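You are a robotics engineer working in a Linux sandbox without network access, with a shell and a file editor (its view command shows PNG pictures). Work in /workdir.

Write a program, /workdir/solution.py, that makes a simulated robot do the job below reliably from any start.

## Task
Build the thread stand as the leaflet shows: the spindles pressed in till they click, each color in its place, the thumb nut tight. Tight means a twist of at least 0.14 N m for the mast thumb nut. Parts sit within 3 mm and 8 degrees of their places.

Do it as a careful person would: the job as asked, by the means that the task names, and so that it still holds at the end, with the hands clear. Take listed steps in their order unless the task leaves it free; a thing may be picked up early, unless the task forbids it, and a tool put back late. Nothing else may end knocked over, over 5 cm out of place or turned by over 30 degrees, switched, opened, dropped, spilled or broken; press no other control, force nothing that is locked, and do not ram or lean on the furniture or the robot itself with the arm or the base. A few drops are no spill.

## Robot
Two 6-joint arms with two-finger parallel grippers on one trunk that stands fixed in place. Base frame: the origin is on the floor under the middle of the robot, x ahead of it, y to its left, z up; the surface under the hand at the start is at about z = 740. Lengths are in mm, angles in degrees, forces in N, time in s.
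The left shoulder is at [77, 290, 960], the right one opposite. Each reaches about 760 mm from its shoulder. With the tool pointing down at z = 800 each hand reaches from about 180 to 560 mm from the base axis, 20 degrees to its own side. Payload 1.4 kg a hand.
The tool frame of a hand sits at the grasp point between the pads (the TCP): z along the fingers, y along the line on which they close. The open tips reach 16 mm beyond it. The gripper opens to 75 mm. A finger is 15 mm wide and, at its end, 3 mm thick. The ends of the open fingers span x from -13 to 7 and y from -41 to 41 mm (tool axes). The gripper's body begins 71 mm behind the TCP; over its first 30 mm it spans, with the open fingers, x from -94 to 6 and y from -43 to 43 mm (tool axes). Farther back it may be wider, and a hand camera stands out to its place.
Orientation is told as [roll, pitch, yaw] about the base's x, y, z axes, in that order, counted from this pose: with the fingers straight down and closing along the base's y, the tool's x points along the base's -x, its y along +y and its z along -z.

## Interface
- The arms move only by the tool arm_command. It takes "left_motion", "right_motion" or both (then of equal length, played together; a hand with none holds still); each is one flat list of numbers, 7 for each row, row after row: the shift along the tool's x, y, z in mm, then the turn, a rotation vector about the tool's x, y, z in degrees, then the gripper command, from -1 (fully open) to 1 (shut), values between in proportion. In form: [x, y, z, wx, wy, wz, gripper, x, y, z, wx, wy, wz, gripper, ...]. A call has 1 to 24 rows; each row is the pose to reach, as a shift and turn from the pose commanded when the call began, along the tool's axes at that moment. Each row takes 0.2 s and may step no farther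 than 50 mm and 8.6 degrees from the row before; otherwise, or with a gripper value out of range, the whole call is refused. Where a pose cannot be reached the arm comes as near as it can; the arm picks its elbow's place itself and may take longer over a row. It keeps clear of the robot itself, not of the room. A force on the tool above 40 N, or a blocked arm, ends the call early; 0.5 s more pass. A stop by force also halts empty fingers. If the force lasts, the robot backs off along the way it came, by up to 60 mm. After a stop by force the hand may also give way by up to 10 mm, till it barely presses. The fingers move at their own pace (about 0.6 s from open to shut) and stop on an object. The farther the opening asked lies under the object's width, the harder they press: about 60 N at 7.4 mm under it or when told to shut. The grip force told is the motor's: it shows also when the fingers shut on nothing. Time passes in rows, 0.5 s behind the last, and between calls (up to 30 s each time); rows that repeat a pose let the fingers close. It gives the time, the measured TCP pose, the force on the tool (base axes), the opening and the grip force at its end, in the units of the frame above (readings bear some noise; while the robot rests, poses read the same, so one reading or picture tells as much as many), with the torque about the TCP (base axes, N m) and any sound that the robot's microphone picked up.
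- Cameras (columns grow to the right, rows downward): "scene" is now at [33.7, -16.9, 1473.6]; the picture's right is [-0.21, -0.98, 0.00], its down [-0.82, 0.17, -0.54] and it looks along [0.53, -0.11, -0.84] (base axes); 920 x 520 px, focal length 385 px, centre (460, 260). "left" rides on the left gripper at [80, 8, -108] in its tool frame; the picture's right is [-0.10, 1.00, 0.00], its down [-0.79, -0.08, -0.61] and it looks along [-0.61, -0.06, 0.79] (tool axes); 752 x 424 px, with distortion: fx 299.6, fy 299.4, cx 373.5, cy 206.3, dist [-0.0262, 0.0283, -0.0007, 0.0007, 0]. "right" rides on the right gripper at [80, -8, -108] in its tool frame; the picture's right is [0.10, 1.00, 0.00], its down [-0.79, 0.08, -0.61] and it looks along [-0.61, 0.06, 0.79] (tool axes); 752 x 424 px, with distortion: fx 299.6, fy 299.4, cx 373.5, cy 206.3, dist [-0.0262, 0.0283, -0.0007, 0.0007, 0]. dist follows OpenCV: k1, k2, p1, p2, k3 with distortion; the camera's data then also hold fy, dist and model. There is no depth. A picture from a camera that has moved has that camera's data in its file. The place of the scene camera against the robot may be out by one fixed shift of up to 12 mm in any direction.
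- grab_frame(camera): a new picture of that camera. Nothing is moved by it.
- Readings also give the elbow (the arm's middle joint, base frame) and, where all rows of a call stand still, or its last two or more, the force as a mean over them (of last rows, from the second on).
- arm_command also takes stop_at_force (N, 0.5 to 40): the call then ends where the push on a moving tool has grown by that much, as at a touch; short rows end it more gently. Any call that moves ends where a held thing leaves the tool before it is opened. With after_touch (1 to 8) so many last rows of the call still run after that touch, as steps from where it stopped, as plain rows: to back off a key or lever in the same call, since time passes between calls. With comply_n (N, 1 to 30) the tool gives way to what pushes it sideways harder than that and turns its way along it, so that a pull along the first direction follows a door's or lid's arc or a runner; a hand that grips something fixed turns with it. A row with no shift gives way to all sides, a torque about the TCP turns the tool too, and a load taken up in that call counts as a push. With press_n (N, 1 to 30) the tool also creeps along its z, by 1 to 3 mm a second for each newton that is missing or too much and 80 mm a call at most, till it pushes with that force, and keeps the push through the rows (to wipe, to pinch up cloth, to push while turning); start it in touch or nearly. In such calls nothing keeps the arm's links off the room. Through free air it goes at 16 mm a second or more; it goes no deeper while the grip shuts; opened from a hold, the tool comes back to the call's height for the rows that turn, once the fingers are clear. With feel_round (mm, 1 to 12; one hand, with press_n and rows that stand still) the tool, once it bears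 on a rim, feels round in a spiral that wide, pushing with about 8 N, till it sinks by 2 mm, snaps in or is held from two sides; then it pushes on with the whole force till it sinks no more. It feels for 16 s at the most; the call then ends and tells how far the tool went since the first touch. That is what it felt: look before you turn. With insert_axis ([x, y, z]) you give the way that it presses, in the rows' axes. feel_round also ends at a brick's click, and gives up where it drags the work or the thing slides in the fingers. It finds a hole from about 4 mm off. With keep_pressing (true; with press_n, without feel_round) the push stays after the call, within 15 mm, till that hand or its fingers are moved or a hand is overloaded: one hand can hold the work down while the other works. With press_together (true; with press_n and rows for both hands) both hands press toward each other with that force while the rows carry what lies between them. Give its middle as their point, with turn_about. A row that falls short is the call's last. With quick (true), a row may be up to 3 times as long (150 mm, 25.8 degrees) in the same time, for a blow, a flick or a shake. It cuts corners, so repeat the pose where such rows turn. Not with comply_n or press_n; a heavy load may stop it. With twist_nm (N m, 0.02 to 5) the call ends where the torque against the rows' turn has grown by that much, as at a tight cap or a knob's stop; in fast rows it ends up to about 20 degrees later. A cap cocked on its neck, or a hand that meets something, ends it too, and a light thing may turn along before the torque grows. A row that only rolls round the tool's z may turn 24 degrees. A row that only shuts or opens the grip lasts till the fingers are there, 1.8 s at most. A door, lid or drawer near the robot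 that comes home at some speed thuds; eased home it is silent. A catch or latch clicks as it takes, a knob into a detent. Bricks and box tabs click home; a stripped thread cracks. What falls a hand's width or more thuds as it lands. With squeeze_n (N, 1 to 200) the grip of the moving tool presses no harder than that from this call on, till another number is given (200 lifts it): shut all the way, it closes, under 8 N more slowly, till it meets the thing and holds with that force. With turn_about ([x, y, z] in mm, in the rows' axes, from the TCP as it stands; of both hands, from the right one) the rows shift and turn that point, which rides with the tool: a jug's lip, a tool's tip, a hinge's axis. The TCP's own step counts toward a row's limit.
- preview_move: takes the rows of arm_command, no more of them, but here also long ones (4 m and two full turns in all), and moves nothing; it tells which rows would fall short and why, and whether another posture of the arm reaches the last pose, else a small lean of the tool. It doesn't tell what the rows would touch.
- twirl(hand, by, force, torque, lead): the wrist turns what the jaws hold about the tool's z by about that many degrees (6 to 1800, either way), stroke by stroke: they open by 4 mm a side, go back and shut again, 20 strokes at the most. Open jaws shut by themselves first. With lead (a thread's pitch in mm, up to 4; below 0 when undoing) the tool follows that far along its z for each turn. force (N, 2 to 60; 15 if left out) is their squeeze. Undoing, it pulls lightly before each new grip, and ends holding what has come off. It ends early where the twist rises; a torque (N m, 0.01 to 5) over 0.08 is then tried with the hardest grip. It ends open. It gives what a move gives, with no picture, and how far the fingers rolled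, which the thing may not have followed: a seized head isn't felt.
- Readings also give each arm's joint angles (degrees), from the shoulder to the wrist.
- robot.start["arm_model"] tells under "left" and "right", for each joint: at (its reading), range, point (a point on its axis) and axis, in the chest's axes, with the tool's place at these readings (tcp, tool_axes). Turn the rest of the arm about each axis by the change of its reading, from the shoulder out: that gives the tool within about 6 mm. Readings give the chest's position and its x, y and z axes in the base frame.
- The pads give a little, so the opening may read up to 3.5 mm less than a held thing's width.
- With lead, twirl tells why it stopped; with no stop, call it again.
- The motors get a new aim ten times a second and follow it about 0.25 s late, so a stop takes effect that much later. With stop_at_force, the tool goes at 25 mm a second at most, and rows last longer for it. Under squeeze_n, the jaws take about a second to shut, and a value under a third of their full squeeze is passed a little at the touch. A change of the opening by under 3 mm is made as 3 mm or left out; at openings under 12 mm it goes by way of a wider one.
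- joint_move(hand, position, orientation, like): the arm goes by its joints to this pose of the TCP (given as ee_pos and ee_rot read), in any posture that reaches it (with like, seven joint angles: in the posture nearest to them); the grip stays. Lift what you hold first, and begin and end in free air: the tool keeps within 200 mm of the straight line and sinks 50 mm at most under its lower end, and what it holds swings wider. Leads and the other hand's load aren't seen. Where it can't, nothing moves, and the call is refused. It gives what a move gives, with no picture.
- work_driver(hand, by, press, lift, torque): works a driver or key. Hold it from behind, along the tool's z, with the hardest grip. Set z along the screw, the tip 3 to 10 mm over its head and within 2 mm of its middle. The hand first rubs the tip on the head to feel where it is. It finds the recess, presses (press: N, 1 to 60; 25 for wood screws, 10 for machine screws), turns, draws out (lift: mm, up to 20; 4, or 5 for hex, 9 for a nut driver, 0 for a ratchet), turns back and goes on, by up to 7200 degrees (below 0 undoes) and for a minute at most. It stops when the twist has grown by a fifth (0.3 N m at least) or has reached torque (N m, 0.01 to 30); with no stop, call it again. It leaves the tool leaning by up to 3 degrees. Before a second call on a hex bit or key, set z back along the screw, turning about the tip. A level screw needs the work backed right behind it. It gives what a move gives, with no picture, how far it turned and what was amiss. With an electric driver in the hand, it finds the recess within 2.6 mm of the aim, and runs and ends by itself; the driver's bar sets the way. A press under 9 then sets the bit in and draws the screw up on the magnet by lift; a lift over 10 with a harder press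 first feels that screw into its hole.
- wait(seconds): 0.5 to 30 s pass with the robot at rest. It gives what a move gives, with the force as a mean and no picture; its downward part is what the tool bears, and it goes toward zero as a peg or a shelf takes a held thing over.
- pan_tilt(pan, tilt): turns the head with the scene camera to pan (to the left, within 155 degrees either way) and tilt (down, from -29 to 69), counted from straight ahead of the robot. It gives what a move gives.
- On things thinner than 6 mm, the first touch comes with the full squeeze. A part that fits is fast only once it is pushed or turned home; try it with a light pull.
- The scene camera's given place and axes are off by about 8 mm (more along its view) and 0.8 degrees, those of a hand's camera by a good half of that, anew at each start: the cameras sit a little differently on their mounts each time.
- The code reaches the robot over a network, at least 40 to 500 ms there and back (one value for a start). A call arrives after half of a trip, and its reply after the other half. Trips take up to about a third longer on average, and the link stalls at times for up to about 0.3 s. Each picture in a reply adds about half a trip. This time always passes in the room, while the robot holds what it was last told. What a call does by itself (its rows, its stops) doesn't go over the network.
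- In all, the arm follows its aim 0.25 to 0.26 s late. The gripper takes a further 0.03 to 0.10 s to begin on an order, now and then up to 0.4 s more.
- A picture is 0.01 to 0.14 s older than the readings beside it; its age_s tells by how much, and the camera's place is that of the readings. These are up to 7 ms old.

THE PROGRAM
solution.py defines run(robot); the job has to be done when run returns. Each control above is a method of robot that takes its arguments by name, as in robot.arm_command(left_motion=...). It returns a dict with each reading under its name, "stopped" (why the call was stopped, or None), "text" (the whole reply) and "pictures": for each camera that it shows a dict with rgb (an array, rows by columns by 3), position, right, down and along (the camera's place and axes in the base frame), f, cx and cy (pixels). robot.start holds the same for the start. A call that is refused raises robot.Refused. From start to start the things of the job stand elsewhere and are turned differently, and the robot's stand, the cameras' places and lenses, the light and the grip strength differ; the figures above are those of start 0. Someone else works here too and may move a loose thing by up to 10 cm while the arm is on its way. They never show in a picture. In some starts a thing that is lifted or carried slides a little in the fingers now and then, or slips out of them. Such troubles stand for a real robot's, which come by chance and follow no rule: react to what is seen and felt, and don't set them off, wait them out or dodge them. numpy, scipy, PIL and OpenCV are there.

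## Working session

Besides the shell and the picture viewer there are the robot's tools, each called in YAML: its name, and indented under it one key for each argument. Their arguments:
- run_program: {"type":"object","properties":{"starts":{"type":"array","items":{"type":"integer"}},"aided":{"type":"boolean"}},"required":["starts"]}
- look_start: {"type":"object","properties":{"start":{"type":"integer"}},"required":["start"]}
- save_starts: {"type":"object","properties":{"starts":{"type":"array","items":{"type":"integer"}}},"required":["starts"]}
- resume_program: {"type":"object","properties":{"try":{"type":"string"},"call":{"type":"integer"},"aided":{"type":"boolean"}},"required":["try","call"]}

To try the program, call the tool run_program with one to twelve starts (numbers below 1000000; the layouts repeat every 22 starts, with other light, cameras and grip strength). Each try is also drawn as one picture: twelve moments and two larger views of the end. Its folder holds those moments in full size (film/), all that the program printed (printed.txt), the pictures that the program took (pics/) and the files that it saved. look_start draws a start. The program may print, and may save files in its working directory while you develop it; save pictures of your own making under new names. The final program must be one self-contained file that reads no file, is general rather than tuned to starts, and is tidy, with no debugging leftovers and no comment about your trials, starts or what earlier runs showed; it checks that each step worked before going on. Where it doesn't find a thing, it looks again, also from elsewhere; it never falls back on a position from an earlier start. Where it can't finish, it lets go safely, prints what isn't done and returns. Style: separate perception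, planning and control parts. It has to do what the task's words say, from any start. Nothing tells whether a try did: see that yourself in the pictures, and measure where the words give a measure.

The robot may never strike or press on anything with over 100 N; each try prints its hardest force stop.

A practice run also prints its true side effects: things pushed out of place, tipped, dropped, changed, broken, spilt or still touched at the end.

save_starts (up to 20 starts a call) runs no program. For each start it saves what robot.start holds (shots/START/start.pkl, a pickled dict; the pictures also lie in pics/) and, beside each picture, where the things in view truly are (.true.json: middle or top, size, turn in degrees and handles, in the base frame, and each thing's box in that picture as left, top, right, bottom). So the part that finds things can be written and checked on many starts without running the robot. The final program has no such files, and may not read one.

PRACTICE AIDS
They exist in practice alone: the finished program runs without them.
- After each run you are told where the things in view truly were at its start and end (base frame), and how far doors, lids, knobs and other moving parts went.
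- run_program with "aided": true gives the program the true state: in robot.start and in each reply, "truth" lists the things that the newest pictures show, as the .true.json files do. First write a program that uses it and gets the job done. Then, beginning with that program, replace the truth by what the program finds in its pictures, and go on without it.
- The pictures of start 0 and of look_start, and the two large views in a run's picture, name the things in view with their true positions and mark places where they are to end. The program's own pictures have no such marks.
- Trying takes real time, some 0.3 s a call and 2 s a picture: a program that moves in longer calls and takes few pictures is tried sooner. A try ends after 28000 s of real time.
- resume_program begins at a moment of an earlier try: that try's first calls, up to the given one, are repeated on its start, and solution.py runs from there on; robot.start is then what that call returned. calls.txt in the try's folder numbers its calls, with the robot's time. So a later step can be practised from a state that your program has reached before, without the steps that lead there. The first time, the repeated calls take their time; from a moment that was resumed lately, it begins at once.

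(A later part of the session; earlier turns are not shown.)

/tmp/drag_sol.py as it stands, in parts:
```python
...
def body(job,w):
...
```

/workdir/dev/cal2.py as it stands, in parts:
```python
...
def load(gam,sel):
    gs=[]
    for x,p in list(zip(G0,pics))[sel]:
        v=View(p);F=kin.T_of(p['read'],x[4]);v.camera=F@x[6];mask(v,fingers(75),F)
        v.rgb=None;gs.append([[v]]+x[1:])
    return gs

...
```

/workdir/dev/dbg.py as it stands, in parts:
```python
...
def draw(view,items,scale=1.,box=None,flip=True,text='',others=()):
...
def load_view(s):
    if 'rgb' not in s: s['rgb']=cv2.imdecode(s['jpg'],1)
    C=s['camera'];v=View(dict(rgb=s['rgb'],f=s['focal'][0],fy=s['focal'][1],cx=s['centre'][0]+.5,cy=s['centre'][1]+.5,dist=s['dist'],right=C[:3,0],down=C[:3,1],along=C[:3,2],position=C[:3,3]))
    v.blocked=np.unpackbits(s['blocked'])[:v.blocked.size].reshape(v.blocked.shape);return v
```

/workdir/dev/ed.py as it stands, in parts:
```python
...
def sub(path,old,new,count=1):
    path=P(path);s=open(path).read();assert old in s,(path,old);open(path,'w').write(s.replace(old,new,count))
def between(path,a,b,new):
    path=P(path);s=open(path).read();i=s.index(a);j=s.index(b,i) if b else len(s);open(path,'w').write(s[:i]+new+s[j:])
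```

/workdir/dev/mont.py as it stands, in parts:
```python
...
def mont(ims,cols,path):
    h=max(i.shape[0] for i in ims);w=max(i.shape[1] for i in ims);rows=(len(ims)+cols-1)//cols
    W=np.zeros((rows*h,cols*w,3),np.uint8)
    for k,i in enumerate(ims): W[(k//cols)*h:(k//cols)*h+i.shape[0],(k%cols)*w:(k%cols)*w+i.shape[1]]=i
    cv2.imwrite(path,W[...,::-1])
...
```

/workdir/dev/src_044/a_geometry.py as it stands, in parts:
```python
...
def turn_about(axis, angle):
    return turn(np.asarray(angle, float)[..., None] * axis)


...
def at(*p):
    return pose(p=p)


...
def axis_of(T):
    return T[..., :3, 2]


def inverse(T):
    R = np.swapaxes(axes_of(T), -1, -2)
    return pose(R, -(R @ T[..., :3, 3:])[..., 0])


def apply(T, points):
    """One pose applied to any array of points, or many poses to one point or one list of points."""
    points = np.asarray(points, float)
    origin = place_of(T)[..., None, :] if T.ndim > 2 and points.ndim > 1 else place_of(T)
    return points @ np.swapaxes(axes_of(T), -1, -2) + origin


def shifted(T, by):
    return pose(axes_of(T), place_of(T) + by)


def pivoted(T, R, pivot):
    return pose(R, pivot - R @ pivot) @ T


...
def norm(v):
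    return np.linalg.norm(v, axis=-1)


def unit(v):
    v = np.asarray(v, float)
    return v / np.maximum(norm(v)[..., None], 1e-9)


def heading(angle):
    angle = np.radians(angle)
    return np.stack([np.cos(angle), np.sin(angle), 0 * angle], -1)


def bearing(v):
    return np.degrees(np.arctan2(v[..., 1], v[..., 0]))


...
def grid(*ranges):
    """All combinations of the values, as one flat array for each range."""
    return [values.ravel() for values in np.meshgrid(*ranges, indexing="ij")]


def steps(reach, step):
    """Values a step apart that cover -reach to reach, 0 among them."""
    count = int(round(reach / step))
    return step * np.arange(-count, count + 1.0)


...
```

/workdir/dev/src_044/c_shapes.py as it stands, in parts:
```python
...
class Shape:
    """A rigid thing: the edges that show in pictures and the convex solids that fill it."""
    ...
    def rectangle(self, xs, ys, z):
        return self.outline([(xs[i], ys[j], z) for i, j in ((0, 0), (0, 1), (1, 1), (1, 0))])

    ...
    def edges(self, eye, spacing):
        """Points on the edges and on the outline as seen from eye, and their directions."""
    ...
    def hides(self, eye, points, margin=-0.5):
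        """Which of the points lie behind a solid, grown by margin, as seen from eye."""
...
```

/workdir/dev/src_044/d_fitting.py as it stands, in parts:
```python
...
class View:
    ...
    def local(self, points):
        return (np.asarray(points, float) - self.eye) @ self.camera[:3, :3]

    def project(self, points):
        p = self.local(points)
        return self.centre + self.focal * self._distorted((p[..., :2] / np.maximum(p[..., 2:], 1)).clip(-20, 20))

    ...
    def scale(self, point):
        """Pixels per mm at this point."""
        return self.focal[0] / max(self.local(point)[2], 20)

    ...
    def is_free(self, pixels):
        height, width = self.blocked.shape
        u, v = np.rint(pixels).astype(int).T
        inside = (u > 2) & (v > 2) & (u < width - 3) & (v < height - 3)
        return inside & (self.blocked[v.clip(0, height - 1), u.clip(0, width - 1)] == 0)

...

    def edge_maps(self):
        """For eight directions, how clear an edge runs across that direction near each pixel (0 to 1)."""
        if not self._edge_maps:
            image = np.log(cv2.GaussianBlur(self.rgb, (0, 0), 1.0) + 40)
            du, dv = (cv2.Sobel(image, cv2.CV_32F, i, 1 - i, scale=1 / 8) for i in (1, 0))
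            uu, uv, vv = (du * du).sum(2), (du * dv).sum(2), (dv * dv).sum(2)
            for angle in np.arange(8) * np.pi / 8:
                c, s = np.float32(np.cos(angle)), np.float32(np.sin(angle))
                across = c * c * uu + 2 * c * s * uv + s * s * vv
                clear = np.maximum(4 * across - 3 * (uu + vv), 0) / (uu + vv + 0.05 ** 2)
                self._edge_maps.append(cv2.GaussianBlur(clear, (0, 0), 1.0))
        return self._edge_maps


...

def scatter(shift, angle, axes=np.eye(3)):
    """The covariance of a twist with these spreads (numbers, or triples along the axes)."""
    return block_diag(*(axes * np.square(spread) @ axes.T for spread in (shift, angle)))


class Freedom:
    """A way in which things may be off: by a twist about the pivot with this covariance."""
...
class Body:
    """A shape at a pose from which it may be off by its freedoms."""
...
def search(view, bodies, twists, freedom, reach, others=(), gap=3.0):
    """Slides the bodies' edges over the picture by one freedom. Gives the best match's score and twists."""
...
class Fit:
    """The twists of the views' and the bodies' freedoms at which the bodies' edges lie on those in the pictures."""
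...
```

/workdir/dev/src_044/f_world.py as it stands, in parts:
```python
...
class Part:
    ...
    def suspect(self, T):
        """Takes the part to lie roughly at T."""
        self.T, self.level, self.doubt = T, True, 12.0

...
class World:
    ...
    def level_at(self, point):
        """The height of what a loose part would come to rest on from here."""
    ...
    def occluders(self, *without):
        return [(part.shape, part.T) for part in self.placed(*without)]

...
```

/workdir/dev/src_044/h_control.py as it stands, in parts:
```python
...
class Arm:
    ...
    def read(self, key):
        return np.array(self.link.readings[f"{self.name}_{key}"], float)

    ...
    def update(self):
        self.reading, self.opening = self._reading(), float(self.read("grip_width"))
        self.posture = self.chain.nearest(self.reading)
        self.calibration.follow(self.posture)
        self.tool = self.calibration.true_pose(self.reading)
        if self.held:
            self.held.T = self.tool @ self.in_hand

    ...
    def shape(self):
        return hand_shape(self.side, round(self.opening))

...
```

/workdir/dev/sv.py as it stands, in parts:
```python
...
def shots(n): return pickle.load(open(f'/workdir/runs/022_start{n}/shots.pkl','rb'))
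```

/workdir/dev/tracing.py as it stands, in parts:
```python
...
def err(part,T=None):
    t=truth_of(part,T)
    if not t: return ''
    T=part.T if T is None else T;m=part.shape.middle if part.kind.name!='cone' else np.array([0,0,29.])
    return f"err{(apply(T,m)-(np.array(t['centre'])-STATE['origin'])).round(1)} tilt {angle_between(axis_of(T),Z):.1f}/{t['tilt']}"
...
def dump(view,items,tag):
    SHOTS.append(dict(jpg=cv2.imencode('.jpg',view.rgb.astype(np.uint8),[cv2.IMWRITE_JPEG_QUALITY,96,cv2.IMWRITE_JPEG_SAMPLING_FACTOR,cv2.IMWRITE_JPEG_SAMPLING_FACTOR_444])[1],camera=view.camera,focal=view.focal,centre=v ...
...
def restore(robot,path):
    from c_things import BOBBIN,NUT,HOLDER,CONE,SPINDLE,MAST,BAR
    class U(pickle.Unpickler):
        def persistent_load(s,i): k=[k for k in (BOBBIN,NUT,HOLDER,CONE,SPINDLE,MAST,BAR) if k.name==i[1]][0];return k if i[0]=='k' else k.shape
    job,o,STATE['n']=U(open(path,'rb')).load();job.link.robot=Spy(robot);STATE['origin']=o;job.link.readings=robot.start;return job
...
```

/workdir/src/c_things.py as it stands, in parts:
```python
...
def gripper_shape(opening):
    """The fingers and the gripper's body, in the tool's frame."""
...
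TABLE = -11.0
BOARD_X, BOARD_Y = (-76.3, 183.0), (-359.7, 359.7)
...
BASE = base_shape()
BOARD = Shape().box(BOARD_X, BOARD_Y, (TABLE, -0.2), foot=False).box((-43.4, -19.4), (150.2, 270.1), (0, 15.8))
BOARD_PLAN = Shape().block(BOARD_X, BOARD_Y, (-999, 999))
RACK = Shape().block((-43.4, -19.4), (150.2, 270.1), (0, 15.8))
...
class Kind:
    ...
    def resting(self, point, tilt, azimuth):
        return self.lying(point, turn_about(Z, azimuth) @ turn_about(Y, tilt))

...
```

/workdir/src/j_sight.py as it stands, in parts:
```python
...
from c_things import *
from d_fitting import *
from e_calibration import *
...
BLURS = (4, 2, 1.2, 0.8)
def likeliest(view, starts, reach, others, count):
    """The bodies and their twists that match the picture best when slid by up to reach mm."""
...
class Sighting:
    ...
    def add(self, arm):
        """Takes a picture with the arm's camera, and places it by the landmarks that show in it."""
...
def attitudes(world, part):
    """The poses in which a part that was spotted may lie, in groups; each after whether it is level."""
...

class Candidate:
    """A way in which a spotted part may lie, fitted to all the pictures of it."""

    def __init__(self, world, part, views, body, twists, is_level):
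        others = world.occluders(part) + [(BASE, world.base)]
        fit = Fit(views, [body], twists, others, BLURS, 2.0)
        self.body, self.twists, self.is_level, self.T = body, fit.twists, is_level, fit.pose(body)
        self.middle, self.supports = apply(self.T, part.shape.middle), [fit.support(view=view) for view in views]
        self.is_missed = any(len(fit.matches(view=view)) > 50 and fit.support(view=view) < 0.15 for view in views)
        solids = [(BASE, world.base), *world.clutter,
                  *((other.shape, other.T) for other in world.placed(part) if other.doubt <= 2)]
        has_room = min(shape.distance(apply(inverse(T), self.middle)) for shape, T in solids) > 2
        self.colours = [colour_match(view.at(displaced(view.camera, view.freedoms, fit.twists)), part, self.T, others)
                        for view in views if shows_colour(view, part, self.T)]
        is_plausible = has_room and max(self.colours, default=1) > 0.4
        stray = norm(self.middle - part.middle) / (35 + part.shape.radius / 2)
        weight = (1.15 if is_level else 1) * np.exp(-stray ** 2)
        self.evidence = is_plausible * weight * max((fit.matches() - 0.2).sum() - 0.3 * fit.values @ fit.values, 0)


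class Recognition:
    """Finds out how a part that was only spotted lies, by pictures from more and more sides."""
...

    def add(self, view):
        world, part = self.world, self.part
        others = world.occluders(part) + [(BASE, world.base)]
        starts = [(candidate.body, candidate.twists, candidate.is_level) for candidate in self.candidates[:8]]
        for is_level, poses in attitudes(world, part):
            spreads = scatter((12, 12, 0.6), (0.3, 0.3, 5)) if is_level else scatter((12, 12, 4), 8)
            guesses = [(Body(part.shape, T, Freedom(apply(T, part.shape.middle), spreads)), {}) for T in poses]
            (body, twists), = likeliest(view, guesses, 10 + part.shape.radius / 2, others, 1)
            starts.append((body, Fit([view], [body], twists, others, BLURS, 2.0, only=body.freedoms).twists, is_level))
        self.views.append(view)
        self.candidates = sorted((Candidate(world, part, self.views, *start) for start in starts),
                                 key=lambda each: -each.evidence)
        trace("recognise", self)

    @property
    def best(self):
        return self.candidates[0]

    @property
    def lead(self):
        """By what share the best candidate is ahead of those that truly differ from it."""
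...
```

```bash
cd /workdir && export OMP_NUM_THREADS=1 OPENBLAS_NUM_THREADS=1 && cat > dev/slender_set.py <<'E'
import sys,re,glob;sys.path[:0]=['/workdir/src','/workdir/dev']
from dbg import *
from c_things import *
NM={'mast':'square mast','spindle':'spindle','guide bar':'guide bar'}
cases=[]
for d in sorted(glob.glob('runs/0[234]*')):
    try: L=open(d+'/log.txt').read().split('\n');S=None
    except: continue
    seqs={}
    for l in L:
        m=re.search(r'recognise (mast|spindle|guide bar) \[([\d, ]+)\].* ev (\d+) (SURE|-) \[([^\]]*)\] err\[([^\]]*)\] tilt ([\d.]+)/(\d+)',l)
        if m:
            ids=eval('['+m[2]+']');e=seqs.setdefault(ids[0],dict(run=d,kind=m[1],first=np.array(m[5].split(),float)))
            e.update(ids=ids,sure=m[4]=='SURE',mid=np.array(m[5].split(),float),err=np.array(m[6].split(),float),ev=int(m[3]),tilt=int(m[8]))
    if not seqs: continue
    S=pickle.load(open(d+'/shots.pkl','rb'))
    for e in seqs.values():
        if max(e['ids'])>=len(S): continue
        e['true']=e['mid']-e['err'];e['shots']=[S[i] for i in e['ids']];cases.append(e)
    print(d,len(seqs),sum(norm((e['first']-e['mid']+e['err'])[:2])<60 for e in seqs.values()),sum(e['sure'] for e in seqs.values()))
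pickle.dump(cases,open('dev/slender.pkl','wb'))
for e in cases:
    if norm((e['first']-e['true'])[:2])<70 or e['sure']: print(e['run'][5:],e['kind'],e['ids'],e['true'].round(),e['tilt'],e['sure'],e['err'].round())
print([t for t in cases[-1]['shots'][0]['truth'] if t['name'] in NM.values()])
E
python3 dev/slender_set.py | cut -c1-1500 | tail -150
```

```text
runs/024_start12 23 1 6Traceback (most recent call last):
  File "/workdir/dev/slender_set.py", line 16, in <module>
    S=pickle.load(open(d+'/shots.pkl','rb'))
                  ~~~~^^^^^^^^^^^^^^^^^^^^^
FileNotFoundError: [Errno 2] No such file or directory: 'runs/027_start15/shots.pkl'
```

```bash
cd /workdir && export OMP_NUM_THREADS=1 OPENBLAS_NUM_THREADS=1 && sed -i "s/    if not seqs: continue/    if not seqs or not glob.glob(d+'\/shots.pkl') or '024' in d: continue/" dev/slender_set.py && python3 dev/slender_set.py | cut -c1-1200 | tail -150
```

```text
runs/039_start1 13 10 9
runs/039_start15 6 6 6
runs/039_start2 7 7 5
runs/040_start10 21 10 10
runs/040_start12 2 2 2
runs/040_start13 3 3 3
runs/040_start17 6 6 6
runs/040_start8 20 10 9
runs/046_start10 7 7 7
runs/046_start103 7 7 7
runs/046_start108 7 7 7
runs/046_start8 96 17 7
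039_start1 spindle [37, 38] [-242.  -18.   -4.] 93 True [ 0.  0. -0.]
039_start1 spindle [53, 54] [46. 99. 15.] 96 True [ 0.  0. -0.]
039_start1 spindle [57, 58] [110. 118.   7.] 93 True [ 0.  0. -1.]
039_start1 spindle [62, 63] [112. 124.   6.] 93 True [-1.  0.  0.]
039_start1 spindle [65] [ 72. 150.   6.] 93 False [-11.  24.   7.]
039_start1 spindle [66, 67, 68] [ 73. 150.   6.] 93 True [-1.  0.  0.]
039_start1 spindle [71, 72] [ 92. 150.   6.] 93 True [-2.  1.  3.]
039_start1 spindle [76, 77] [-159.  432.   -5.] 93 True [ 0. -0.  1.]
039_start1 spindle [109, 110] [-185.  128.   -5.] 93 True [0. 0. 1.]
039_start1 spindle [114, 115] [-160.  431.   -5.] 93 True [ 1. -0.  1.]
039_start15 spindle [32] [ 0. 35. 25.] 93 True [-6. -2. -1.]
039_start15 spindle [34, 35] [ 1. 35. 25.] 93 True [ 0.  0. -0.]
039_start15 spindle [39, 40, 41] [-156.  159.   -5.] 93 True [-0. -1.  1.]
039_start15 spindle [61, 62] [ 97. 268.   8.] 93 True [ 1.  1. -0.]
039_start15 spindle [66, 67, 68] [-160.  159.   -6.] 93 True [0. 0. 0.]
039_start15 spindle [88, 89] [-112.  -22.   -0.] 84 True [ 1. -1.  0.]
039_start2 spindle [31, 32, 33] [-71.  86.  13.] 118 True [ 0.  0. -1.]
039_start2 spindle [36, 37] [-72.  87.  13.] 118 True [-0. -2. -2.]
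039_start2 spindle [41, 42] [ -58. -421.   -5.] 93 True [ 1. -0.  1.]
039_start2 spindle [62] [ 44. 279.   8.] 93 True [-0.  0. -0.]
039_start2 spindle [70, 71] [-164.  382.   -5.] 93 False [ 0.  4. -0.]
039_start2 spindle [72, 73] [-163.  382.   -5.] 93 False [ 0.  4. -0.]
039_start2 spindle [74, 75] [-163.  382.   -4.] 93 True [ 1. -1.  0.]
040_start10 mast [24, 25, 26] [221. -30.   4.] 95 True [ 1.  0. -0.]
040_start10 mast [28, 29, 30] [237.  13.   1.] 94 False [-47.  49.   1.]
040_start10 mast [31, 32] [238.  13.   1.] 94 True [ 0. -0.  1.]
040_start10 mast [34, 35] [250.  26.  -0.] 93 True [-26.  28.   2.]
040_start10 guide bar [37] [ 120. -194.   12.] 0 True [-1. -0.  0.]
040_start10 mast [38, 39] [250.  26.  -0.] 93 True [-0. -0.  1.]
040_start10 mast [44, 45, 46] [251.  26.   0.] 93 True [-14.  -3.   5.]
040_start10 mast [48, 49, 50] [251.  26.  -0.] 93 True [-13.  14.   1.]
040_start10 mast [66, 67] [250.  26.   0.] 93 True [-39.  40.   4.]
040_start10 mast [70, 71] [228. -19.   2.] 95 True [ 2. -0.  0.]
040_start10 mast [73, 74, 75] [241.  26.   1.] 94 True [-50.  26.   5.]
040_start12 spindle [42] [ 19. 192.   7.] 93 True [-1. -1. -0.]
040_start12 spindle [46] [-212. -108.   -4.] 93 True [0. 0. 0.]
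040_start13 guide bar [18, 19] [ 124. -218.    8.] 10 True [ 0. -0. -0.]
040_start13 mast [22, 23, 24] [  92. -136.   10.] 88 True [ 0. -0.  0.]
040_start13 guide bar [39, 40] [  86. -103.   14.] 8 True [ 0. -0.  0.]
040_start17 spindle [53, 54] [-74.  79.  13.] 118 True [ 0. -0. -1.]
040_start17 spindle [57, 58] [-74.  95.  13.] 118 True [ 0. -0. -1.]
040_start17 spindle [61, 62] [-75. 114.   4.] 98 True [-1.  1.  0.]
040_start17 spindle [65, 66] [-84. 126.   2.] 103 True [-0. -0. -0.]
040_start17 spindle [71, 72] [-87. 133.   2.] 103 True [-1.  0.  1.]
040_start17 spindle [76, 77] [-140.  326.   -5.] 93 True [0. 1. 1.]
040_start8 mast [17, 18] [ 87. 187.   6.] 90 True [ 1.  0. -1.]
040_start8 mast [19, 20] [ 87. 187.   6.] 90 True [ 1.  1. -1.]
040_start8 mast [28, 29] [ 95. 196.   6.] 90 True [-0.  0. -1.]
040_start8 mast [31, 32] [106. 213.   6.] 90 True [ 0.  0. -1.]
040_start8 mast [39, 40] [105. 213.   6.] 90 False [26. -7. -0.]
040_start8 mast [59, 60, 61] [105. 213.   6.] 90 True [20. -6. -0.]
040_start8 mast [65, 66] [-154.   78.   -5.] 90 True [ 0.  1. -1.]
040_start8 mast [70, 71] [-137. -481.   -5.] 90 True [ 0.  0. -1.]
040_start8 guide bar [85, 86] [ 92. -93.  14.] 6 True [ 0.  0. -0.]
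040_start8 guide bar [91, 92] [-143.  -36.    6.] 10 True [-0.  0.  1.]
046_start10 mast [36, 37, 38] [171. -11.   6.] 90 True [ 1. -0. -0.]
046_start10 mast [42, 43] [-189.  -38.   -6.] 90 True [ 0.  1. -0.]
046_start10 mast [47, 48] [ 61. -20.  18.] 98 True [ 1.  1. -0.]
046_start10 mast [52, 53] [-191. -298.   -5.] 90 True [-0.  1.  0.]
046_start10 mast [60] [ -56. -129.    6.] 90 True [-1.  0. -0.]
046_start10 mast [64, 65] [ 20. -94.  24.] 90 True [ 1. -0. -0.]
046_start10 mast [69] [-192. -159.   -5.] 90 True [-0.  0. -0.]
046_start103 mast [34, 35] [ 92. 166.   6.] 90 True [-0.  1. -0.]
046_start103 mast [39, 40] [-108.  498.   -5.] 90 True [ 0.  0. -0.]
046_start103 mast [44, 45] [-78. 483.  -5.] 90 True [ 2.  0. -0.]
046_start103 mast [49] [156.  51.   6.] 90 True [ 1.  0. -0.]
046_start103 mast [53] [-118.  497.   -5.] 90 True [-0. -1.  0.]
046_start103 mast [57, 58, 59] [147.   1.   9.] 94 True [ 1.  0. -0.]
046_start103 mast [63, 64] [-192.   34.   -5.] 90 True [ 0.  1. -0.]
046_start108 mast [29] [ 89. 154.   6.] 90 True [ 0. -0. -1.]
046_start108 mast [33] [-142.  492.   -5.] 90 True [-0. -0.  0.]
046_start108 mast [44, 45] [ 65. -87.   6.] 90 True [ 0. -0.  0.]
046_start108 mast [49, 50] [-155.   12.    0.] 87 True [1. 0. 1.]
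046_start108 mast [54] [-17.  26.  24.] 90 True [-1.  0. -0.]
046_start108 mast [58, 59] [165.  21.   6.] 90 True [ 1.  1. -0.]
046_start108 mast [63] [-158.    9.   -5.] 90 True [ 1.  1. -1.]
046_start8 mast [26, 27, 28] [229.  78.   2.] 95 False [-18.   3.   2.]
046_start8 mast [29, 30] [229.  78.   2.] 95 False [ 45. -21.   8.]
046_start8 mast [54, 55, 56] [229.  78.   2.] 95 False [-2.  0.  1.]
046_start8 mast [57, 58] [230.  78.   2.] 95 True [0. 1. 0.]
046_start8 mast [62, 63, 64] [-144.  -77.   -0.] 93 True [-0.  0.  0.]
046_start8 mast [68] [-103.  -63.   -0.] 93 False [ 20. -26.  -5.]
046_start8 mast [69] [-103.  -63.   -0.] 93 False [ 32. -37.  -5.]
046_start8 mast [79] [-103.  -63.    0.] 93 False [-2. 68. 38.]
046_start8 mast [104] [-102.  -63.   -0.] 93 False [38. 23. -5.]
046_start8 mast [105] [-103.  -63.    0.] 93 False [-11. -28.  37.]
046_start8 mast [142] [-102.  -63.    0.] 93 False [ 20. -23.  -5.]
046_start8 mast [143] [-102.  -63.    0.] 93 False [-11. -26.  38.]
046_start8 mast [173, 174, 175] [-102.  -63.    0.] 93 True [358. 548.   3.]
046_start8 mast [179, 180, 181] [-103.  -63.   -0.] 93 True [38. 54. 14.]
046_start8 mast [182, 183, 184] [-102.  -63.   -0.] 93 False [ 7. 28. 11.]
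046_start8 mast [185, 186, 187] [-102.  -63.    0.] 93 True [ -3. -12.   1.]
046_start8 mast [191] [-126. -125.   -5.] 90 True [ 0.  1. -0.]
046_start8 mast [195, 196] [-155. -134.   -5.] 90 False [73.  6. -0.]
046_start8 mast [220, 221] [-155. -134.   -5.] 90 False [73. 12. -0.]
046_start8 mast [230, 231] [-155. -134.   -5.] 90 False [73.  9. -0.]
046_start8 mast [243, 244] [-155. -134.   -5.] 90 True [ 211. -232.   -1.]
[{'name': 'square mast', 'centre': [299.0, -54.0, 746.0], 'size': [12.0, 12.0, 211.0], 'yaw': 91.0, 'tilt': 90, 'foot_top_z': [740.0, 752.0]}, {'name': 'guide bar', 'centre': [577.0, -120.0, 763.0], 'size': [176.0, 79.0, 8.0], 'yaw': -90.0, 'tilt': 0, 'foot_top_z': [759.0, 767.0]}, {'name': 'spindle', 'centre': [423.0, 332.0, 797.0], 'size': [16.0, 16.0, 88.0], 'yaw': -90.0, 'tilt': 0, 'foot_top_z': [753.0, 841.0]}, {'name': 'spindle', 'centre': [423.0, 290.0, 797.0], 'size': [16.0, 16.0, 88.0], 'yaw': -90.0, 'tilt': 0, 'foot_top_z': [753.0, 841.0]}, {'name': 'spindle', 'centre': [423.0, 248.0, 797.0], 'size': [16.0, 16.0, 88.0], 'yaw': -90.0, 'tilt': 0, 'foot_top_z': [753.0, 841.0]}]
```

```bash
cd /workdir && export OMP_NUM_THREADS=1 OPENBLAS_NUM_THREADS=1 && cp -r src dev/src_046 && cat > dev/slender_test.py <<'E'
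"slender_test.py which(t|f) half [kinds] : recognition replayed on saved views"
import sys,re,glob,time,os;sys.path[:0]=[os.environ.get('SRC','/workdir/src'),'/workdir/dev']
from n_job import *
import tracing,j_sight,pickle
from dbg import load_view,draw,mont
j_sight.trace=lambda *a:None
class Dummy: Refused=Exception;start={}
K={k.name:k for k in (MAST,SPINDLE,BAR)}
cases=pickle.load(open('/workdir/dev/slender.pkl','rb'))
NM={'mast':'square mast','spindle':'spindle','guide bar':'guide bar'}
def world_of(e):
    n=int(e['shots'][0]['tag'].split('#')[1]);cps=sorted(int(re.findall(r'cp_(\d+)',p)[0]) for p in glob.glob('/workdir/'+e['run']+'/cp_*.pkl'))
    c=max([c for c in cps if c<=n],default=cps[0]);return tracing.restore(Dummy(),f"/workdir/{e['run']}/cp_{c}.pkl").world
def setup(e,seed,true):
    rng=np.random.default_rng(seed);w=world_of(e);k=K[e['kind']]
    p=min((p for p in w.parts if p.kind is k),key=lambda p:(p.T is not None,norm(p.whereabouts-e['true'])))
    if p in w.seated: w.seated.remove(p)
    T=[T for n,T in e['shots'][0]['items'] if n==k.name][-1];az=bearing(T[:3,1])-90 if k is BAR else bearing(axis_of(T));c=e['first']
    if true:
        t=min((t for t in e['shots'][0]['truth'] if t['name']==NM[k.name]),key=lambda t:norm(np.array(t['centre'])-e['shots'][0]['origin']-e['true']))
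        az=e.get('az',az);d=heading(az+90*(k is BAR));r=k.shape.radius
        c=e['true']+d*rng.uniform(-.4,.4)*r+np.cross(Z,d)*rng.normal()*6;az+=rng.normal()*6+180*rng.integers(2)
    p.suspect(k.resting((*c[:2],w.level_at(c)),min(k.rests),az));vs=[]
    for s in e['shots']:
        v=load_view(dict(s));v.freedoms=[Freedom(c*1.,scatter(.6,.1))];v.occluders=[(gripper_shape(75),T) for T in s['occ']];vs.append(v)
    return w,p,vs
def in_view(e):
    v=load_view(dict(e['shots'][0]));px=v.project(e['true']);return norm((px-v.centre)/(250,170))<1 and norm(e['true']-v.eye)<380
if __name__=='__main__':
    true=sys.argv[1]=='t';kinds=sys.argv[3].split(',') if len(sys.argv)>3 else ['mast','guide bar']
    sel=[(i,e) for i,e in enumerate(cases) if e['kind'] in kinds and ((norm((e['first']-e['true'])[:2])<90 and in_view(e)) if true else norm((e['first']-e['true'])[:2])>70)]
    for i,e in sel[int(sys.argv[2])::2]:
        w,p,vs=setup(e,i,true);r=Recognition(w,p);t0=time.time()
        for v in vs:
            r.add(v)
            if r.is_sure or r.is_hopeless: break
        b=r.best;err=b.middle-e['true'];bad=norm(err)>4
        print(i,e['run'][5:],e['kind'][:4],e['ids'],'%s-%s'%('BAD' if bad else 'ok','SURE' if r.is_sure else 'hopeless' if r.is_hopeless else 'open'),np.round(b.supports,2),'L' if b.is_level else 'n','lead %.2f ev %.0f'%(r.lead,b.evidence),err.round(),'%.0fs'%(time.time()-t0),flush=True)
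E
python3 - <<'E'
import sys;sys.path[:0]=['/workdir/src','/workdir/dev']
from slender_test import *
for i,e in enumerate(cases):
    if e['kind']=='mast' and norm((e['first']-e['true'])[:2])<90:
        T=[T for n,T in e['shots'][0]['items'] if n=='mast'][-1];t=[t for t in e['shots'][0]['truth'] if t['name']=='square mast'][0]
        print(i,round(float(bearing(axis_of(T)))),t['yaw'],e['err'].round(),end=' | ')
E
```

```text
26 -21 -111.0 [ 1.  0. -0.] | 27 -34 -128.0 [-47.  49.   1.] | 28 -38 -128.0 [ 0. -0.  1.] | 29 -45 -136.0 [-26.  28.   2.] | 31 -46 -136.0 [-0. -0.  1.] | 34 -42 -136.0 [-14.  -3.   5.] | 35 134 -136.0 [-13.  14.   1.] | 43 134 -136.0 [-39.  40.   4.] | 44 -37 -100.0 [-70.   9.  44.] | 45 -10 -100.0 [ 2. -0.  0.] | 46 153 -117.0 [-50.  26.   5.] | 50 -79 12.0 [ 0. -0.  0.] | 58 164 -175.0 [ 1.  0. -1.] | 59 164 -175.0 [ 1.  1. -1.] | 60 163 -175.0 [-0.  0. -1.] | 61 163 -175.0 [ 0.  0. -1.] | 64 163 -175.0 [-33.  11.  -0.] | 65 -17 -175.0 [26. -7. -0.] | 73 -17 -175.0 [20. -6. -0.] | 74 120 120.0 [ 0.  1. -1.] | 75 30 30.0 [ 0.  0. -1.] | 78 -4 86.0 [ 1. -0. -0.] | 79 60 150.0 [ 0.  1. -0.] | 80 6 96.0 [ 1.  1. -0.] | 81 -60 30.0 [-0.  1.  0.] | 82 -11 79.0 [-1.  0. -0.] | 83 -16 176.0 [ 1. -0. -0.] | 84 30 -150.0 [-0.  0. -0.] | 85 -65 -175.0 [-0.  1. -0.] | 86 0 -1.0 [ 0.  0. -0.] | 87 6 96.0 [ 2.  0. -0.] | 88 -40 9.0 [ 1.  0. -0.] | 89 60 -120.0 [-0. -1.  0.] | 90 -21 -111.0 [ 1.  0. -0.] | 91 98 8.0 [ 0.  1. -0.] | 92 -97 6.0 [ 0. -0. -1.] | 93 -29 151.0 [-0. -0.  0.] | 94 -90 -129.0 [ 0. -0.  0.] | 95 30 -150.0 [1. 0. 1.] | 96 2 -88.0 [-1.  0. -0.] | 97 -2 -172.0 [ 1.  1. -0.] | 98 90 90.0 [ 1.  1. -1.] | 99 169 180.0 [-18.   3.   2.] | 100 169 180.0 [ 45. -21.   8.] | 112 -12 180.0 [-2.  0.  1.] | 113 -11 180.0 [0. 1. 0.] | 114 -130 50.0 [-0.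  0.  0.] | 115 -90 167.0 [ 20. -26.  -5.] | 116 -91 167.0 [ 32. -37.  -5.] | 121 89 167.0 [-2. 68. 38.] | 127 90 167.0 [ 12. -87.   6.] | 132 -98 167.0 [38. 23. -5.] | 133 -90 167.0 [-11. -28.  37.] | 146 -90 167.0 [ 28. -85.   6.] | 150 -90 167.0 [ 20. -23.  -5.] | 151 -90 167.0 [-11. -26.  38.] | 168 90 167.0 [38. 54. 14.] | 169 78 167.0 [ 7. 28. 11.] | 170 -102 167.0 [ -3. -12.   1.] | 171 -78 43.0 [ 0.  1. -0.] | 172 -90 91.0 [73.  6. -0.] | 180 90 91.0 [86. -9. -0.] | 183 90 91.0 [73. 12. -0.] | 188 90 91.0 [73.  9. -0.] | 192 -91 91.0 [86. -1.  0.] | 
```

```bash
cd /workdir && export OMP_NUM_THREADS=1 OPENBLAS_NUM_THREADS=1 && sed -i "s/        az=e.get('az',az);/        dz=(t['yaw']-az+45)%90-45;az+=dz*(k is MAST and norm(e['err'])>4);/" dev/slender_test.py && (for h in 0 1; do python3 dev/slender_test.py t $h > /tmp/t$h.txt 2>&1 & done; wait; sort -n /tmp/t0.txt /tmp/t1.txt > /tmp/base_t.txt; awk '{for(i=1;i<=NF;i++) if($i~/^(ok|BAD)-/) c[$i]++} END{for(k in c) print k,c[k]}' /tmp/base_t.txt; grep -v ok-SURE /tmp/base_t.txt)
```

```text
ok-SURE 24
BAD-hopeless 10
BAD-open 13
BAD-SURE 10
ok-open 8
26 040_start10 mast [24, 25, 26] BAD-SURE [0.43 0.48 0.45] n lead 0.43 ev 162 [-14.   6.   0.] 4s
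27 040_start10 mast [28, 29, 30] BAD-SURE [0.51] L lead 0.23 ev 85 [13.  5. -6.] 1s
28 040_start10 mast [31, 32] BAD-open [0.58 0.24] L lead 0.31 ev 94 [ 6.  7. -5.] 2s
29 040_start10 mast [34, 35] BAD-open [0.18 0.67] n lead 0.21 ev 77 [-3. -5.  2.] 2s
30 040_start10 guid [37] ok-open [0.78] n lead 0.12 ev 140 [-1. -0.  0.] 2s
31 040_start10 mast [38, 39] BAD-open [0.17 0.5 ] L lead 0.12 ev 59 [13.  4. -5.] 2s
35 040_start10 mast [48, 49, 50] BAD-hopeless [0.1  0.49 0.19] L lead 0.06 ev 43 [14.  3. -4.] 4s
44 040_start10 mast [69] BAD-open [0.4] n lead 0.21 ev 42 [-27.  17.   5.] 1s
45 040_start10 mast [70, 71] BAD-SURE [0.54 0.53] n lead 0.42 ev 152 [ 8. -2.  0.] 2s
46 040_start10 mast [73, 74, 75] BAD-SURE [0.59 0.56 0.57] n lead 0.41 ev 210 [-4.  2.  1.] 4s
50 040_start13 mast [22, 23, 24] ok-open [0.47 0.5  0.57] n lead 0.18 ev 166 [ 0. -1.  1.] 4s
51 040_start13 guid [39, 40] BAD-SURE [0.41 0.6 ] n lead 0.38 ev 120 [-5. 23. -1.] 4s
59 040_start8 mast [19, 20] BAD-hopeless [0.] L lead 0.00 ev 0 [-131.  -14.   -6.] 1s
74 040_start8 mast [65, 66] BAD-SURE [0.72] L lead 0.25 ev 58 [-16.  27.   0.] 1s
82 046_start10 mast [60] ok-open [0.64] L lead 0.09 ev 74 [-0.  1. -0.] 1s
85 046_start103 mast [34, 35] BAD-open [0.69 0.64] L lead 0.00 ev 125 [-7. 18. -0.] 2s
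86 046_start103 mast [39, 40] ok-open [0.37 0.65] L lead 0.32 ev 171 [ 1. -0. -1.] 2s
88 046_start103 mast [49] ok-open [0.58] L lead 0.18 ev 96 [ 1.  1. -0.] 1s
89 046_start103 mast [53] ok-open [0.49] L lead 0.15 ev 69 [-0.  0.  0.] 1s
91 046_start103 mast [63, 64] ok-open [0.48 0.47] L lead 0.24 ev 119 [-0.  0. -1.] 2s
94 046_start108 mast [44, 45] BAD-SURE [0.66 0.64] L lead 0.23 ev 190 [ 0. 20.  0.] 2s
95 046_start108 mast [49, 50] BAD-open [0.19 0.54] L lead 0.07 ev 87 [-12.  -3.  -5.] 2s
112 046_start8 mast [54, 55, 56] BAD-open [0.39 0.58 0.48] n lead 0.13 ev 167 [-20.   3.   2.] 4s
113 046_start8 mast [57, 58] BAD-SURE [0.75 0.58] n lead 0.13 ev 132 [-26.   6.   3.] 2s
115 046_start8 mast [68] BAD-open [0.35] n lead 0.71 ev 41 [-7. -4.  9.] 1s
116 046_start8 mast [69] BAD-open [0.44] n lead 0.96 ev 18 [41. 39. 13.] 1s
121 046_start8 mast [79] BAD-hopeless [0.15] L lead 0.00 ev 0 [39. 34. -5.] 1s
127 046_start8 mast [94] BAD-open [0.75] L lead 0.16 ev 94 [ -9. -37.  -5.] 1s
132 046_start8 mast [104] BAD-hopeless [0.3] n lead 1.00 ev 15 [41. 56. 12.] 1s
133 046_start8 mast [105] BAD-hopeless [0.27] n lead 1.00 ev 16 [-11. -25.   6.] 1s
146 046_start8 mast [133, 134] BAD-open [0.68 0.41] n lead 0.15 ev 147 [ -4. -16.  -0.] 2s
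150 046_start8 mast [142] BAD-hopeless [0.25] n lead 0.80 ev 11 [18. 29. 15.] 1s
151 046_start8 mast [143] BAD-open [0.44] n lead 0.04 ev 40 [-8. -3. 10.] 1s
168 046_start8 mast [179, 180, 181] BAD-hopeless [0.26] n lead 1.00 ev 12 [  0. -26.  43.] 1s
169 046_start8 mast [182, 183, 184] BAD-SURE [0.37 0.66 0.45] n lead 0.75 ev 150 [ 2. 14.  2.] 4s
170 046_start8 mast [185, 186, 187] BAD-SURE [0.64 0.51 0.53] n lead 0.23 ev 199 [-1. -5.  1.] 4s
171 046_start8 mast [191] BAD-hopeless [0.22] L lead 0.00 ev 0 [46. 61. -0.] 1s
172 046_start8 mast [195, 196] BAD-hopeless [0.31 0.39] L lead 0.21 ev 27 [73. 26. -0.] 2s
180 046_start8 mast [213] ok-open [0.66] L lead 0.07 ev 79 [ 0. -0. -0.] 1s
183 046_start8 mast [220, 221] BAD-hopeless [0.32 0.37] L lead 0.02 ev 26 [73. 62. -0.] 2s
188 046_start8 mast [230, 231] BAD-open [0.52 0.48] L lead 0.13 ev 130 [-1. -9. -0.] 2s
```

```bash
cd /workdir && export OMP_NUM_THREADS=1 OPENBLAS_NUM_THREADS=1 && cat dev/ed.py && python3 - <<'E'
import sys;sys.path[:0]=['dev']
from ed import *
sub('d_fitting','''    def edge_maps(self):''','''    def without_edges_of(self, things):
        """This view with the straight edges of the things blocked out."""
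        view = self.at(self.camera)
        view.blocked = self.blocked.copy()
        for shape, T in things:
            for ends in shape.lines:
                points = apply(T, np.linspace(*ends, 40))
                pixels = np.rint(self.project(points[self.local(points)[:, 2] > 20])).astype(np.int32)
                cv2.polylines(view.blocked, [pixels], False, 1, 4)
        return view

    def edge_maps(self):''')
sub('d_fitting','''def scatter(''','''def clearest(views, shape, poses):
    """Of poses that are all turned much alike, the one at which the shape's edges lie best on those in the views."""
    T, scores = poses[len(poses) // 2], np.zeros(len(poses))
    for view in views:
        eye = apply(inverse(T), view.eye)
        points, directions = shape.edges(eye, 3 / view.scale(apply(T, shape.middle)))
        shown = ~shape.hides(eye, points)
        pixels, ahead = (view.project(apply(poses, each[shown])).reshape(-1, 2) for each in (points, points + directions))
        free, clear = view.is_free(pixels), np.zeros(len(pixels))
        bins, (u, v) = np.rint(bearing(ahead - pixels) / 22.5 + 4).astype(int) % 8, np.rint(pixels[free]).astype(int).T
        clear[free] = np.array(view.edge_maps())[bins[free], v, u] - 0.12
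        scores += clear.reshape(len(poses), -1).sum(1)
    return poses[scores.argmax()]


def scatter(''')
sub('j_sight','''class Candidate:''','''def lengthwise(shape, T):
    return T[:3, np.ptp(shape.bounds, axis=0).argmax()]


def slid_along(views, shape, T):
    """The pose along its own length at which a long shape fits the views best."""
    return clearest(views, shape, shifted(T, np.outer(steps(0.8 * shape.radius, 1.5), lengthwise(shape, T))))


def swept(views, shape, T, normal):
    """The pose at which a long shape fits the views best when it is turned and shifted in a plane through it."""
    along = lengthwise(shape, T)
    aside = unit(np.cross(normal, along))
    offsets, angles = grid(steps(40, 2), steps(20, 1))
    middle = apply(T, shape.middle)
    poses = shifted(pivoted(T, turn_about(unit(normal), angles), middle), np.outer(offsets, aside))
    return slid_along(views, shape, clearest(views, shape, poses))


class Candidate:''')
between('j_sight','''    def add(self, view):
        world, part = self.world, self.part''','''        self.candidates = sorted((Candidate''','''    def add(self, view):
        world, part, shape = self.world, self.part, self.part.shape
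        starts = [(candidate.body, candidate.twists, candidate.is_level) for candidate in self.candidates[:8]]
        groups, reach = attitudes(world, part), 10 + shape.radius / 2
        if shape.radius > 40:
            view = view.without_edges_of([(BOARD, np.eye(4)), (BOARD_FOOT, np.eye(4)), (BASE, world.base),
                                          *world.clutter, *world.occluders(part)])
        self.views.append(view)
        if shape.radius > 60:
            groups, reach = [(is_level, [swept([view], shape, poses[len(poses) // 2], Z)]) for is_level, poses in groups], 0
            for each in self.candidates[:4]:
                sight = each.middle - self.views[np.argmax(each.supports)].eye
                groups.append((False, [swept(self.views, shape, each.T, np.cross(sight, lengthwise(shape, each.T)))]))
        others = world.occluders(part) + [(BASE, world.base)]
        for is_level, poses in groups:
            spreads = scatter((12, 12, 0.6), (0.3, 0.3, 5)) if is_level else scatter((12, 12, 4), 8)
            guesses = [(Body(shape, T, Freedom(apply(T, shape.middle), spreads)), {}) for T in poses]
            (body, twists), = likeliest(view, guesses, reach, others, 1)
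            starts.append((body, Fit([view], [body], twists, others, BLURS, 2.0, only=body.freedoms).twists, is_level))
''')
sub('c_things','''BOARD_PLAN =''','''BOARD_FOOT = Shape().rectangle(BOARD_X, BOARD_Y, TABLE)
BOARD_PLAN =''')
E
sed -n '/^class Recognition/,/def best/p' src/j_sight.py
cat > dev/sl.sh <<'E'
#!/bin/bash
export OMP_NUM_THREADS=1 OPENBLAS_NUM_THREADS=1
for h in 0 1; do python3 dev/slender_test.py $1 $h "${2:-mast,guide bar}" > /tmp/t$h.txt 2>&1 & done; wait; sort -n /tmp/t0.txt /tmp/t1.txt > /tmp/sl_$1.txt; awk '{for(i=1;i<=NF;i++) if($i~/^(ok|BAD)-/) c[$i]++} END{for(k in c) print k,c[k]}' /tmp/sl_$1.txt
E
chmod +x dev/sl.sh; dev/sl.sh t; cat /tmp/sl_t.txt
```

```text
def P(p): return p if '/' in p else f'/workdir/src/{p}.py'
def sub(path,old,new,count=1):
    path=P(path);s=open(path).read();assert old in s,(path,old);open(path,'w').write(s.replace(old,new,count))
def between(path,a,b,new):
    path=P(path);s=open(path).read();i=s.index(a);j=s.index(b,i) if b else len(s);open(path,'w').write(s[:i]+new+s[j:])
class Recognition:
    """Finds out how a part that was only spotted lies, by pictures from more and more sides."""

    def __init__(self, world, part):
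        self.world, self.part, self.views, self.candidates = world, part, [], []

    def add(self, view):
        world, part, shape = self.world, self.part, self.part.shape
        starts = [(candidate.body, candidate.twists, candidate.is_level) for candidate in self.candidates[:8]]
        groups, reach = attitudes(world, part), 10 + shape.radius / 2
        if shape.radius > 40:
            view = view.without_edges_of([(BOARD, np.eye(4)), (BOARD_FOOT, np.eye(4)), (BASE, world.base),
                                          *world.clutter, *world.occluders(part)])
        self.views.append(view)
        if shape.radius > 60:
            groups, reach = [(is_level, [swept([view], shape, poses[len(poses) // 2], Z)]) for is_level, poses in groups], 0
            for each in self.candidates[:4]:
                sight = each.middle - self.views[np.argmax(each.supports)].eye
                groups.append((False, [swept(self.views, shape, each.T, np.cross(sight, lengthwise(shape, each.T)))]))
        others = world.occluders(part) + [(BASE, world.base)]
        for is_level, poses in groups:
            spreads = scatter((12, 12, 0.6), (0.3, 0.3, 5)) if is_level else scatter((12, 12, 4), 8)
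            guesses = [(Body(shape, T, Freedom(apply(T, shape.middle), spreads)), {}) for T in poses]
            (body, twists), = likeliest(view, guesses, reach, others, 1)
            starts.append((body, Fit([view], [body], twists, others, BLURS, 2.0, only=body.freedoms).twists, is_level))
        self.candidates = sorted((Candidate(world, part, self.views, *start) for start in starts),
                                 key=lambda each: -each.evidence)
        trace("recognise", self)

    @property
    def best(self):
ok-SURE 40
BAD-open 10
BAD-SURE 4
ok-open 11
26 040_start10 mast [24, 25, 26] ok-SURE [0.57 0.59] n lead 0.22 ev 168 [ 1.  0. -1.] 3s
27 040_start10 mast [28, 29, 30] ok-SURE [0.65 0.55] n lead 0.33 ev 167 [ 2. -1.  0.] 3s
28 040_start10 mast [31, 32] BAD-SURE [0.59] L lead 0.27 ev 85 [ 7.  8. -6.] 1s
29 040_start10 mast [34, 35] ok-open [0.48 0.68] n lead 0.04 ev 128 [ 1. -1.  1.] 3s
30 040_start10 guid [37] ok-open [0.77] n lead 0.11 ev 122 [-1.  0. -0.] 2s
31 040_start10 mast [38, 39] BAD-SURE [0.55] L lead 0.28 ev 64 [ 3.  1. -5.] 1s
34 040_start10 mast [44, 45, 46] ok-SURE [0.58 0.75] n lead 0.55 ev 145 [1. 0. 0.] 3s
35 040_start10 mast [48, 49, 50] ok-SURE [0.52 0.71] n lead 0.24 ev 174 [ 1. -0.  1.] 3s
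43 040_start10 mast [66, 67] ok-SURE [0.63 0.7 ] n lead 0.24 ev 192 [ 0. -0.  1.] 3s
44 040_start10 mast [69] BAD-open [0.48] n lead 0.41 ev 51 [-27.  20.  10.] 1s
45 040_start10 mast [70, 71] ok-SURE [0.67 0.65] n lead 0.21 ev 198 [ 2. -1.  0.] 3s
46 040_start10 mast [73, 74, 75] ok-SURE [0.69 0.69] n lead 0.10 ev 176 [ 0.  0. -0.] 3s
49 040_start13 guid [18, 19] ok-SURE [0.63 0.65] n lead 0.12 ev 183 [-1. -1. -1.] 6s
50 040_start13 mast [22, 23, 24] ok-SURE [0.43 0.54] n lead 0.40 ev 102 [-0. -0.  0.] 4s
51 040_start13 guid [39, 40] ok-SURE [0.73 0.69] n lead 0.15 ev 213 [0. 0. 0.] 7s
58 040_start8 mast [17, 18] ok-SURE [0.71 0.59] L lead 0.10 ev 167 [ 1.  1. -0.] 4s
59 040_start8 mast [19, 20] ok-SURE [0.7  0.58] L lead 0.26 ev 169 [ 1.  0. -0.] 4s
61 040_start8 mast [31, 32] ok-SURE [0.59 0.66] L lead 0.08 ev 150 [ 1.  1. -0.] 4s
64 040_start8 mast [36, 37, 38] ok-SURE [0.47 0.61] L lead 0.39 ev 150 [ 0.  0. -1.] 4s
74 040_start8 mast [65, 66] ok-SURE [0.79 0.6 ] L lead 0.35 ev 172 [-0.  0. -1.] 4s
75 040_start8 mast [70, 71] ok-SURE [0.73] L lead 0.23 ev 130 [-1.  1.  0.] 1s
76 040_start8 guid [85, 86] ok-SURE [0.82 0.81] n lead 0.15 ev 277 [-0. -0. -1.] 6s
77 040_start8 guid [91, 92] ok-SURE [0.79 0.79] n lead 0.17 ev 259 [-0.  0.  1.] 7s
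78 046_start10 mast [36, 37, 38] ok-SURE [0.59 0.62] L lead 0.17 ev 196 [ 2. -0. -0.] 3s
79 046_start10 mast [42, 43] ok-SURE [0.45 0.62] L lead 0.39 ev 140 [0. 1. 0.] 4s
80 046_start10 mast [47, 48] ok-open [0.73 0.49] n lead 0.22 ev 128 [-1.  0.  0.] 4s
81 046_start10 mast [52, 53] ok-SURE [0.55 0.59] L lead 0.26 ev 193 [-0.  1.  0.] 3s
82 046_start10 mast [60] ok-open [0.64] L lead 0.18 ev 73 [-1.  1.  0.] 1s
83 046_start10 mast [64, 65] ok-SURE [0.63] L lead 0.26 ev 96 [-1.  0. -0.] 1s
84 046_start10 mast [69] ok-SURE [0.67] L lead 0.23 ev 88 [ 0.  0. -0.] 1s
85 046_start103 mast [34, 35] ok-open [0.56 0.56] L lead 0.00 ev 128 [ 0.  2. -0.] 4s
86 046_start103 mast [39, 40] ok-open [0.37 0.65] L lead 0.31 ev 171 [ 1. -0. -1.] 4s
87 046_start103 mast [44, 45] ok-SURE [0.57 0.62] L lead 0.25 ev 171 [ 3.  0. -1.] 4s
88 046_start103 mast [49] ok-SURE [0.57] L lead 0.25 ev 90 [ 1.  0. -0.] 1s
89 046_start103 mast [53] ok-open [0.5] L lead 0.18 ev 70 [-0. -0.  0.] 1s
90 046_start103 mast [57, 58, 59] ok-SURE [0.56 0.6 ] n lead 0.21 ev 133 [ 1.  1. -1.] 3s
91 046_start103 mast [63, 64] ok-open [0.48 0.48] L lead 0.25 ev 120 [-0.  0. -1.] 4s
92 046_start108 mast [29] ok-SURE [0.6] L lead 0.32 ev 121 [-0. -1. -0.] 1s
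93 046_start108 mast [33] ok-SURE [0.52] L lead 0.28 ev 58 [-0. -0.  0.] 1s
94 046_start108 mast [44, 45] BAD-SURE [0.7  0.62] L lead 0.11 ev 165 [ 0. 20.  0.] 3s
95 046_start108 mast [49, 50] ok-SURE [0.52 0.64] n lead 0.22 ev 142 [ 1.  1. -1.] 4s
96 046_start108 mast [54] ok-SURE [0.65] L lead 0.43 ev 77 [-1.  0.  0.] 1s
97 046_start108 mast [58, 59] ok-SURE [0.62 0.59] L lead 0.32 ev 194 [1. 0. 0.] 3s
98 046_start108 mast [63] ok-SURE [0.62] L lead 0.51 ev 104 [ 1.  1. -0.] 1s
99 046_start8 mast [26, 27, 28] ok-SURE [0.66 0.52] n lead 0.44 ev 132 [ 1. -2.  1.] 3s
112 046_start8 mast [54, 55, 56] ok-SURE [0.64 0.55] n lead 0.16 ev 119 [ 2. -1. -0.] 3s
113 046_start8 mast [57, 58] ok-open [0.62 0.68] n lead 0.02 ev 131 [0. 0. 0.] 3s
114 046_start8 mast [62, 63, 64] ok-SURE [0.66 0.47] n lead 0.40 ev 145 [ 1. -0. -1.] 4s
115 046_start8 mast [68] BAD-open [0.36] n lead 0.13 ev 41 [-8. -5. 10.] 1s
116 046_start8 mast [69] BAD-open [0.53] n lead 0.08 ev 40 [ 1. 20.  7.] 1s
121 046_start8 mast [79] BAD-open [0.5] n lead 0.22 ev 70 [-1. -7. -0.] 1s
127 046_start8 mast [94] BAD-open [0.74] n lead 0.10 ev 76 [ -7. -27.   7.] 1s
132 046_start8 mast [104] BAD-open [0.44] n lead 0.15 ev 46 [ -3. -12.   1.] 1s
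133 046_start8 mast [105] BAD-open [0.5] n lead 0.15 ev 27 [ 4. 20.  3.] 1s
146 046_start8 mast [133, 134] BAD-SURE [0.65] L lead 0.31 ev 120 [-0.  1. -5.] 1s
150 046_start8 mast [142] BAD-open [0.43] n lead 0.13 ev 46 [ 1. 18.  7.] 1s
151 046_start8 mast [143] BAD-open [0.47] n lead 0.09 ev 38 [-1. 17.  9.] 1s
168 046_start8 mast [179, 180, 181] ok-SURE [0.53 0.69] n lead 0.37 ev 135 [1. 0. 1.] 3s
169 046_start8 mast [182, 183, 184] ok-SURE [0.54 0.68 0.66] n lead 0.29 ev 245 [-0. -0.  1.] 7s
170 046_start8 mast [185, 186, 187] ok-SURE [0.69 0.65] n lead 0.28 ev 164 [ 0.  1. -0.] 4s
171 046_start8 mast [191] ok-open [0.6] L lead 0.05 ev 93 [-0.  0. -0.] 1s
172 046_start8 mast [195, 196] ok-SURE [0.56 0.65] L lead 0.26 ev 193 [ 0.  0. -1.] 4s
180 046_start8 mast [213] BAD-open [0.54] n lead 0.36 ev 65 [ 2.  6. 12.] 1s
183 046_start8 mast [220, 221] ok-open [0.59 0.7 ] L lead 0.04 ev 185 [ 0.  1. -1.] 4s
188 046_start8 mast [230, 231] ok-SURE [0.58 0.66] L lead 0.40 ev 187 [ 0.  0. -1.] 3s
```

```bash
cd /workdir && export OMP_NUM_THREADS=1 OPENBLAS_NUM_THREADS=1 && cat > dev/slender_show.py <<'E'
import sys;sys.path[:0]=['/workdir/src','/workdir/dev']
from slender_test import *
ims=[]
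for i in eval(sys.argv[2]):
    e=cases[i];w,p,vs=setup(e,i,sys.argv[1]=='t');r=Recognition(w,p)
    for v in vs[:2]: r.add(v)
    print(i,'lead at',(p.middle-e['true']).round())
    for c in r.candidates[:6]: print('  ',(c.middle-e['true']).round(),c.is_level,round(float(bearing(axis_of(c.T)))),np.round(c.supports,2),round(c.evidence))
    for v in (r.views*2)[:2]:
        u=v.at(v.camera);u.rgb=v.rgb*(1-.3*v.blocked[...,None]);ims.append(draw(u,[(p.shape,r.best.T)],1,None,True,str(i)))
mont(ims,2,'/workdir/v/m.png')
E
python3 dev/slender_show.py t "[94,85,183]"
```

```text
94 lead at [ 3. 22.  0.]
   [ 0. 20.  0.] True 90 [0.7  0.62] 165
   [ 0. 20.  0.] True 90 [0.7  0.61] 164
   [ 0. 20. -0.] False 90 [0.71 0.63] 148
   [ 0. -0.  0.] True -90 [0.7  0.63] 148
   [ 0. -0.  0.] True -90 [0.7  0.63] 148
   [ 0. 20. -0.] False 90 [0.72 0.64] 147
85 lead at [-22.  32.  -0.]
   [ 0.  2. -0.] True -65 [0.56 0.56] 128
   [-7. 18. -0.] True 115 [0.69 0.64] 127
   [-7. 18. -0.] True 115 [0.69 0.64] 127
   [-7. 18. -0.] True 115 [0.69 0.64] 127
   [-7. 18. -0.] True 115 [0.69 0.64] 127
   [ 0.  2. -0.] True -65 [0.55 0.56] 126
183 lead at [-2. 38. -0.]
   [ 0.  1. -1.] True -94 [0.59 0.7 ] 185
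   [ 0.  1. -1.] True -94 [0.59 0.7 ] 185
   [ 2. 21. -1.] True 86 [0.52 0.58] 178
   [ 0.  1. -1.] False -94 [0.59 0.7 ] 162
   [ 0.  1. -1.] False -94 [0.59 0.7 ] 161
   [ 0.  1. -1.] False -94 [0.59 0.69] 159
```

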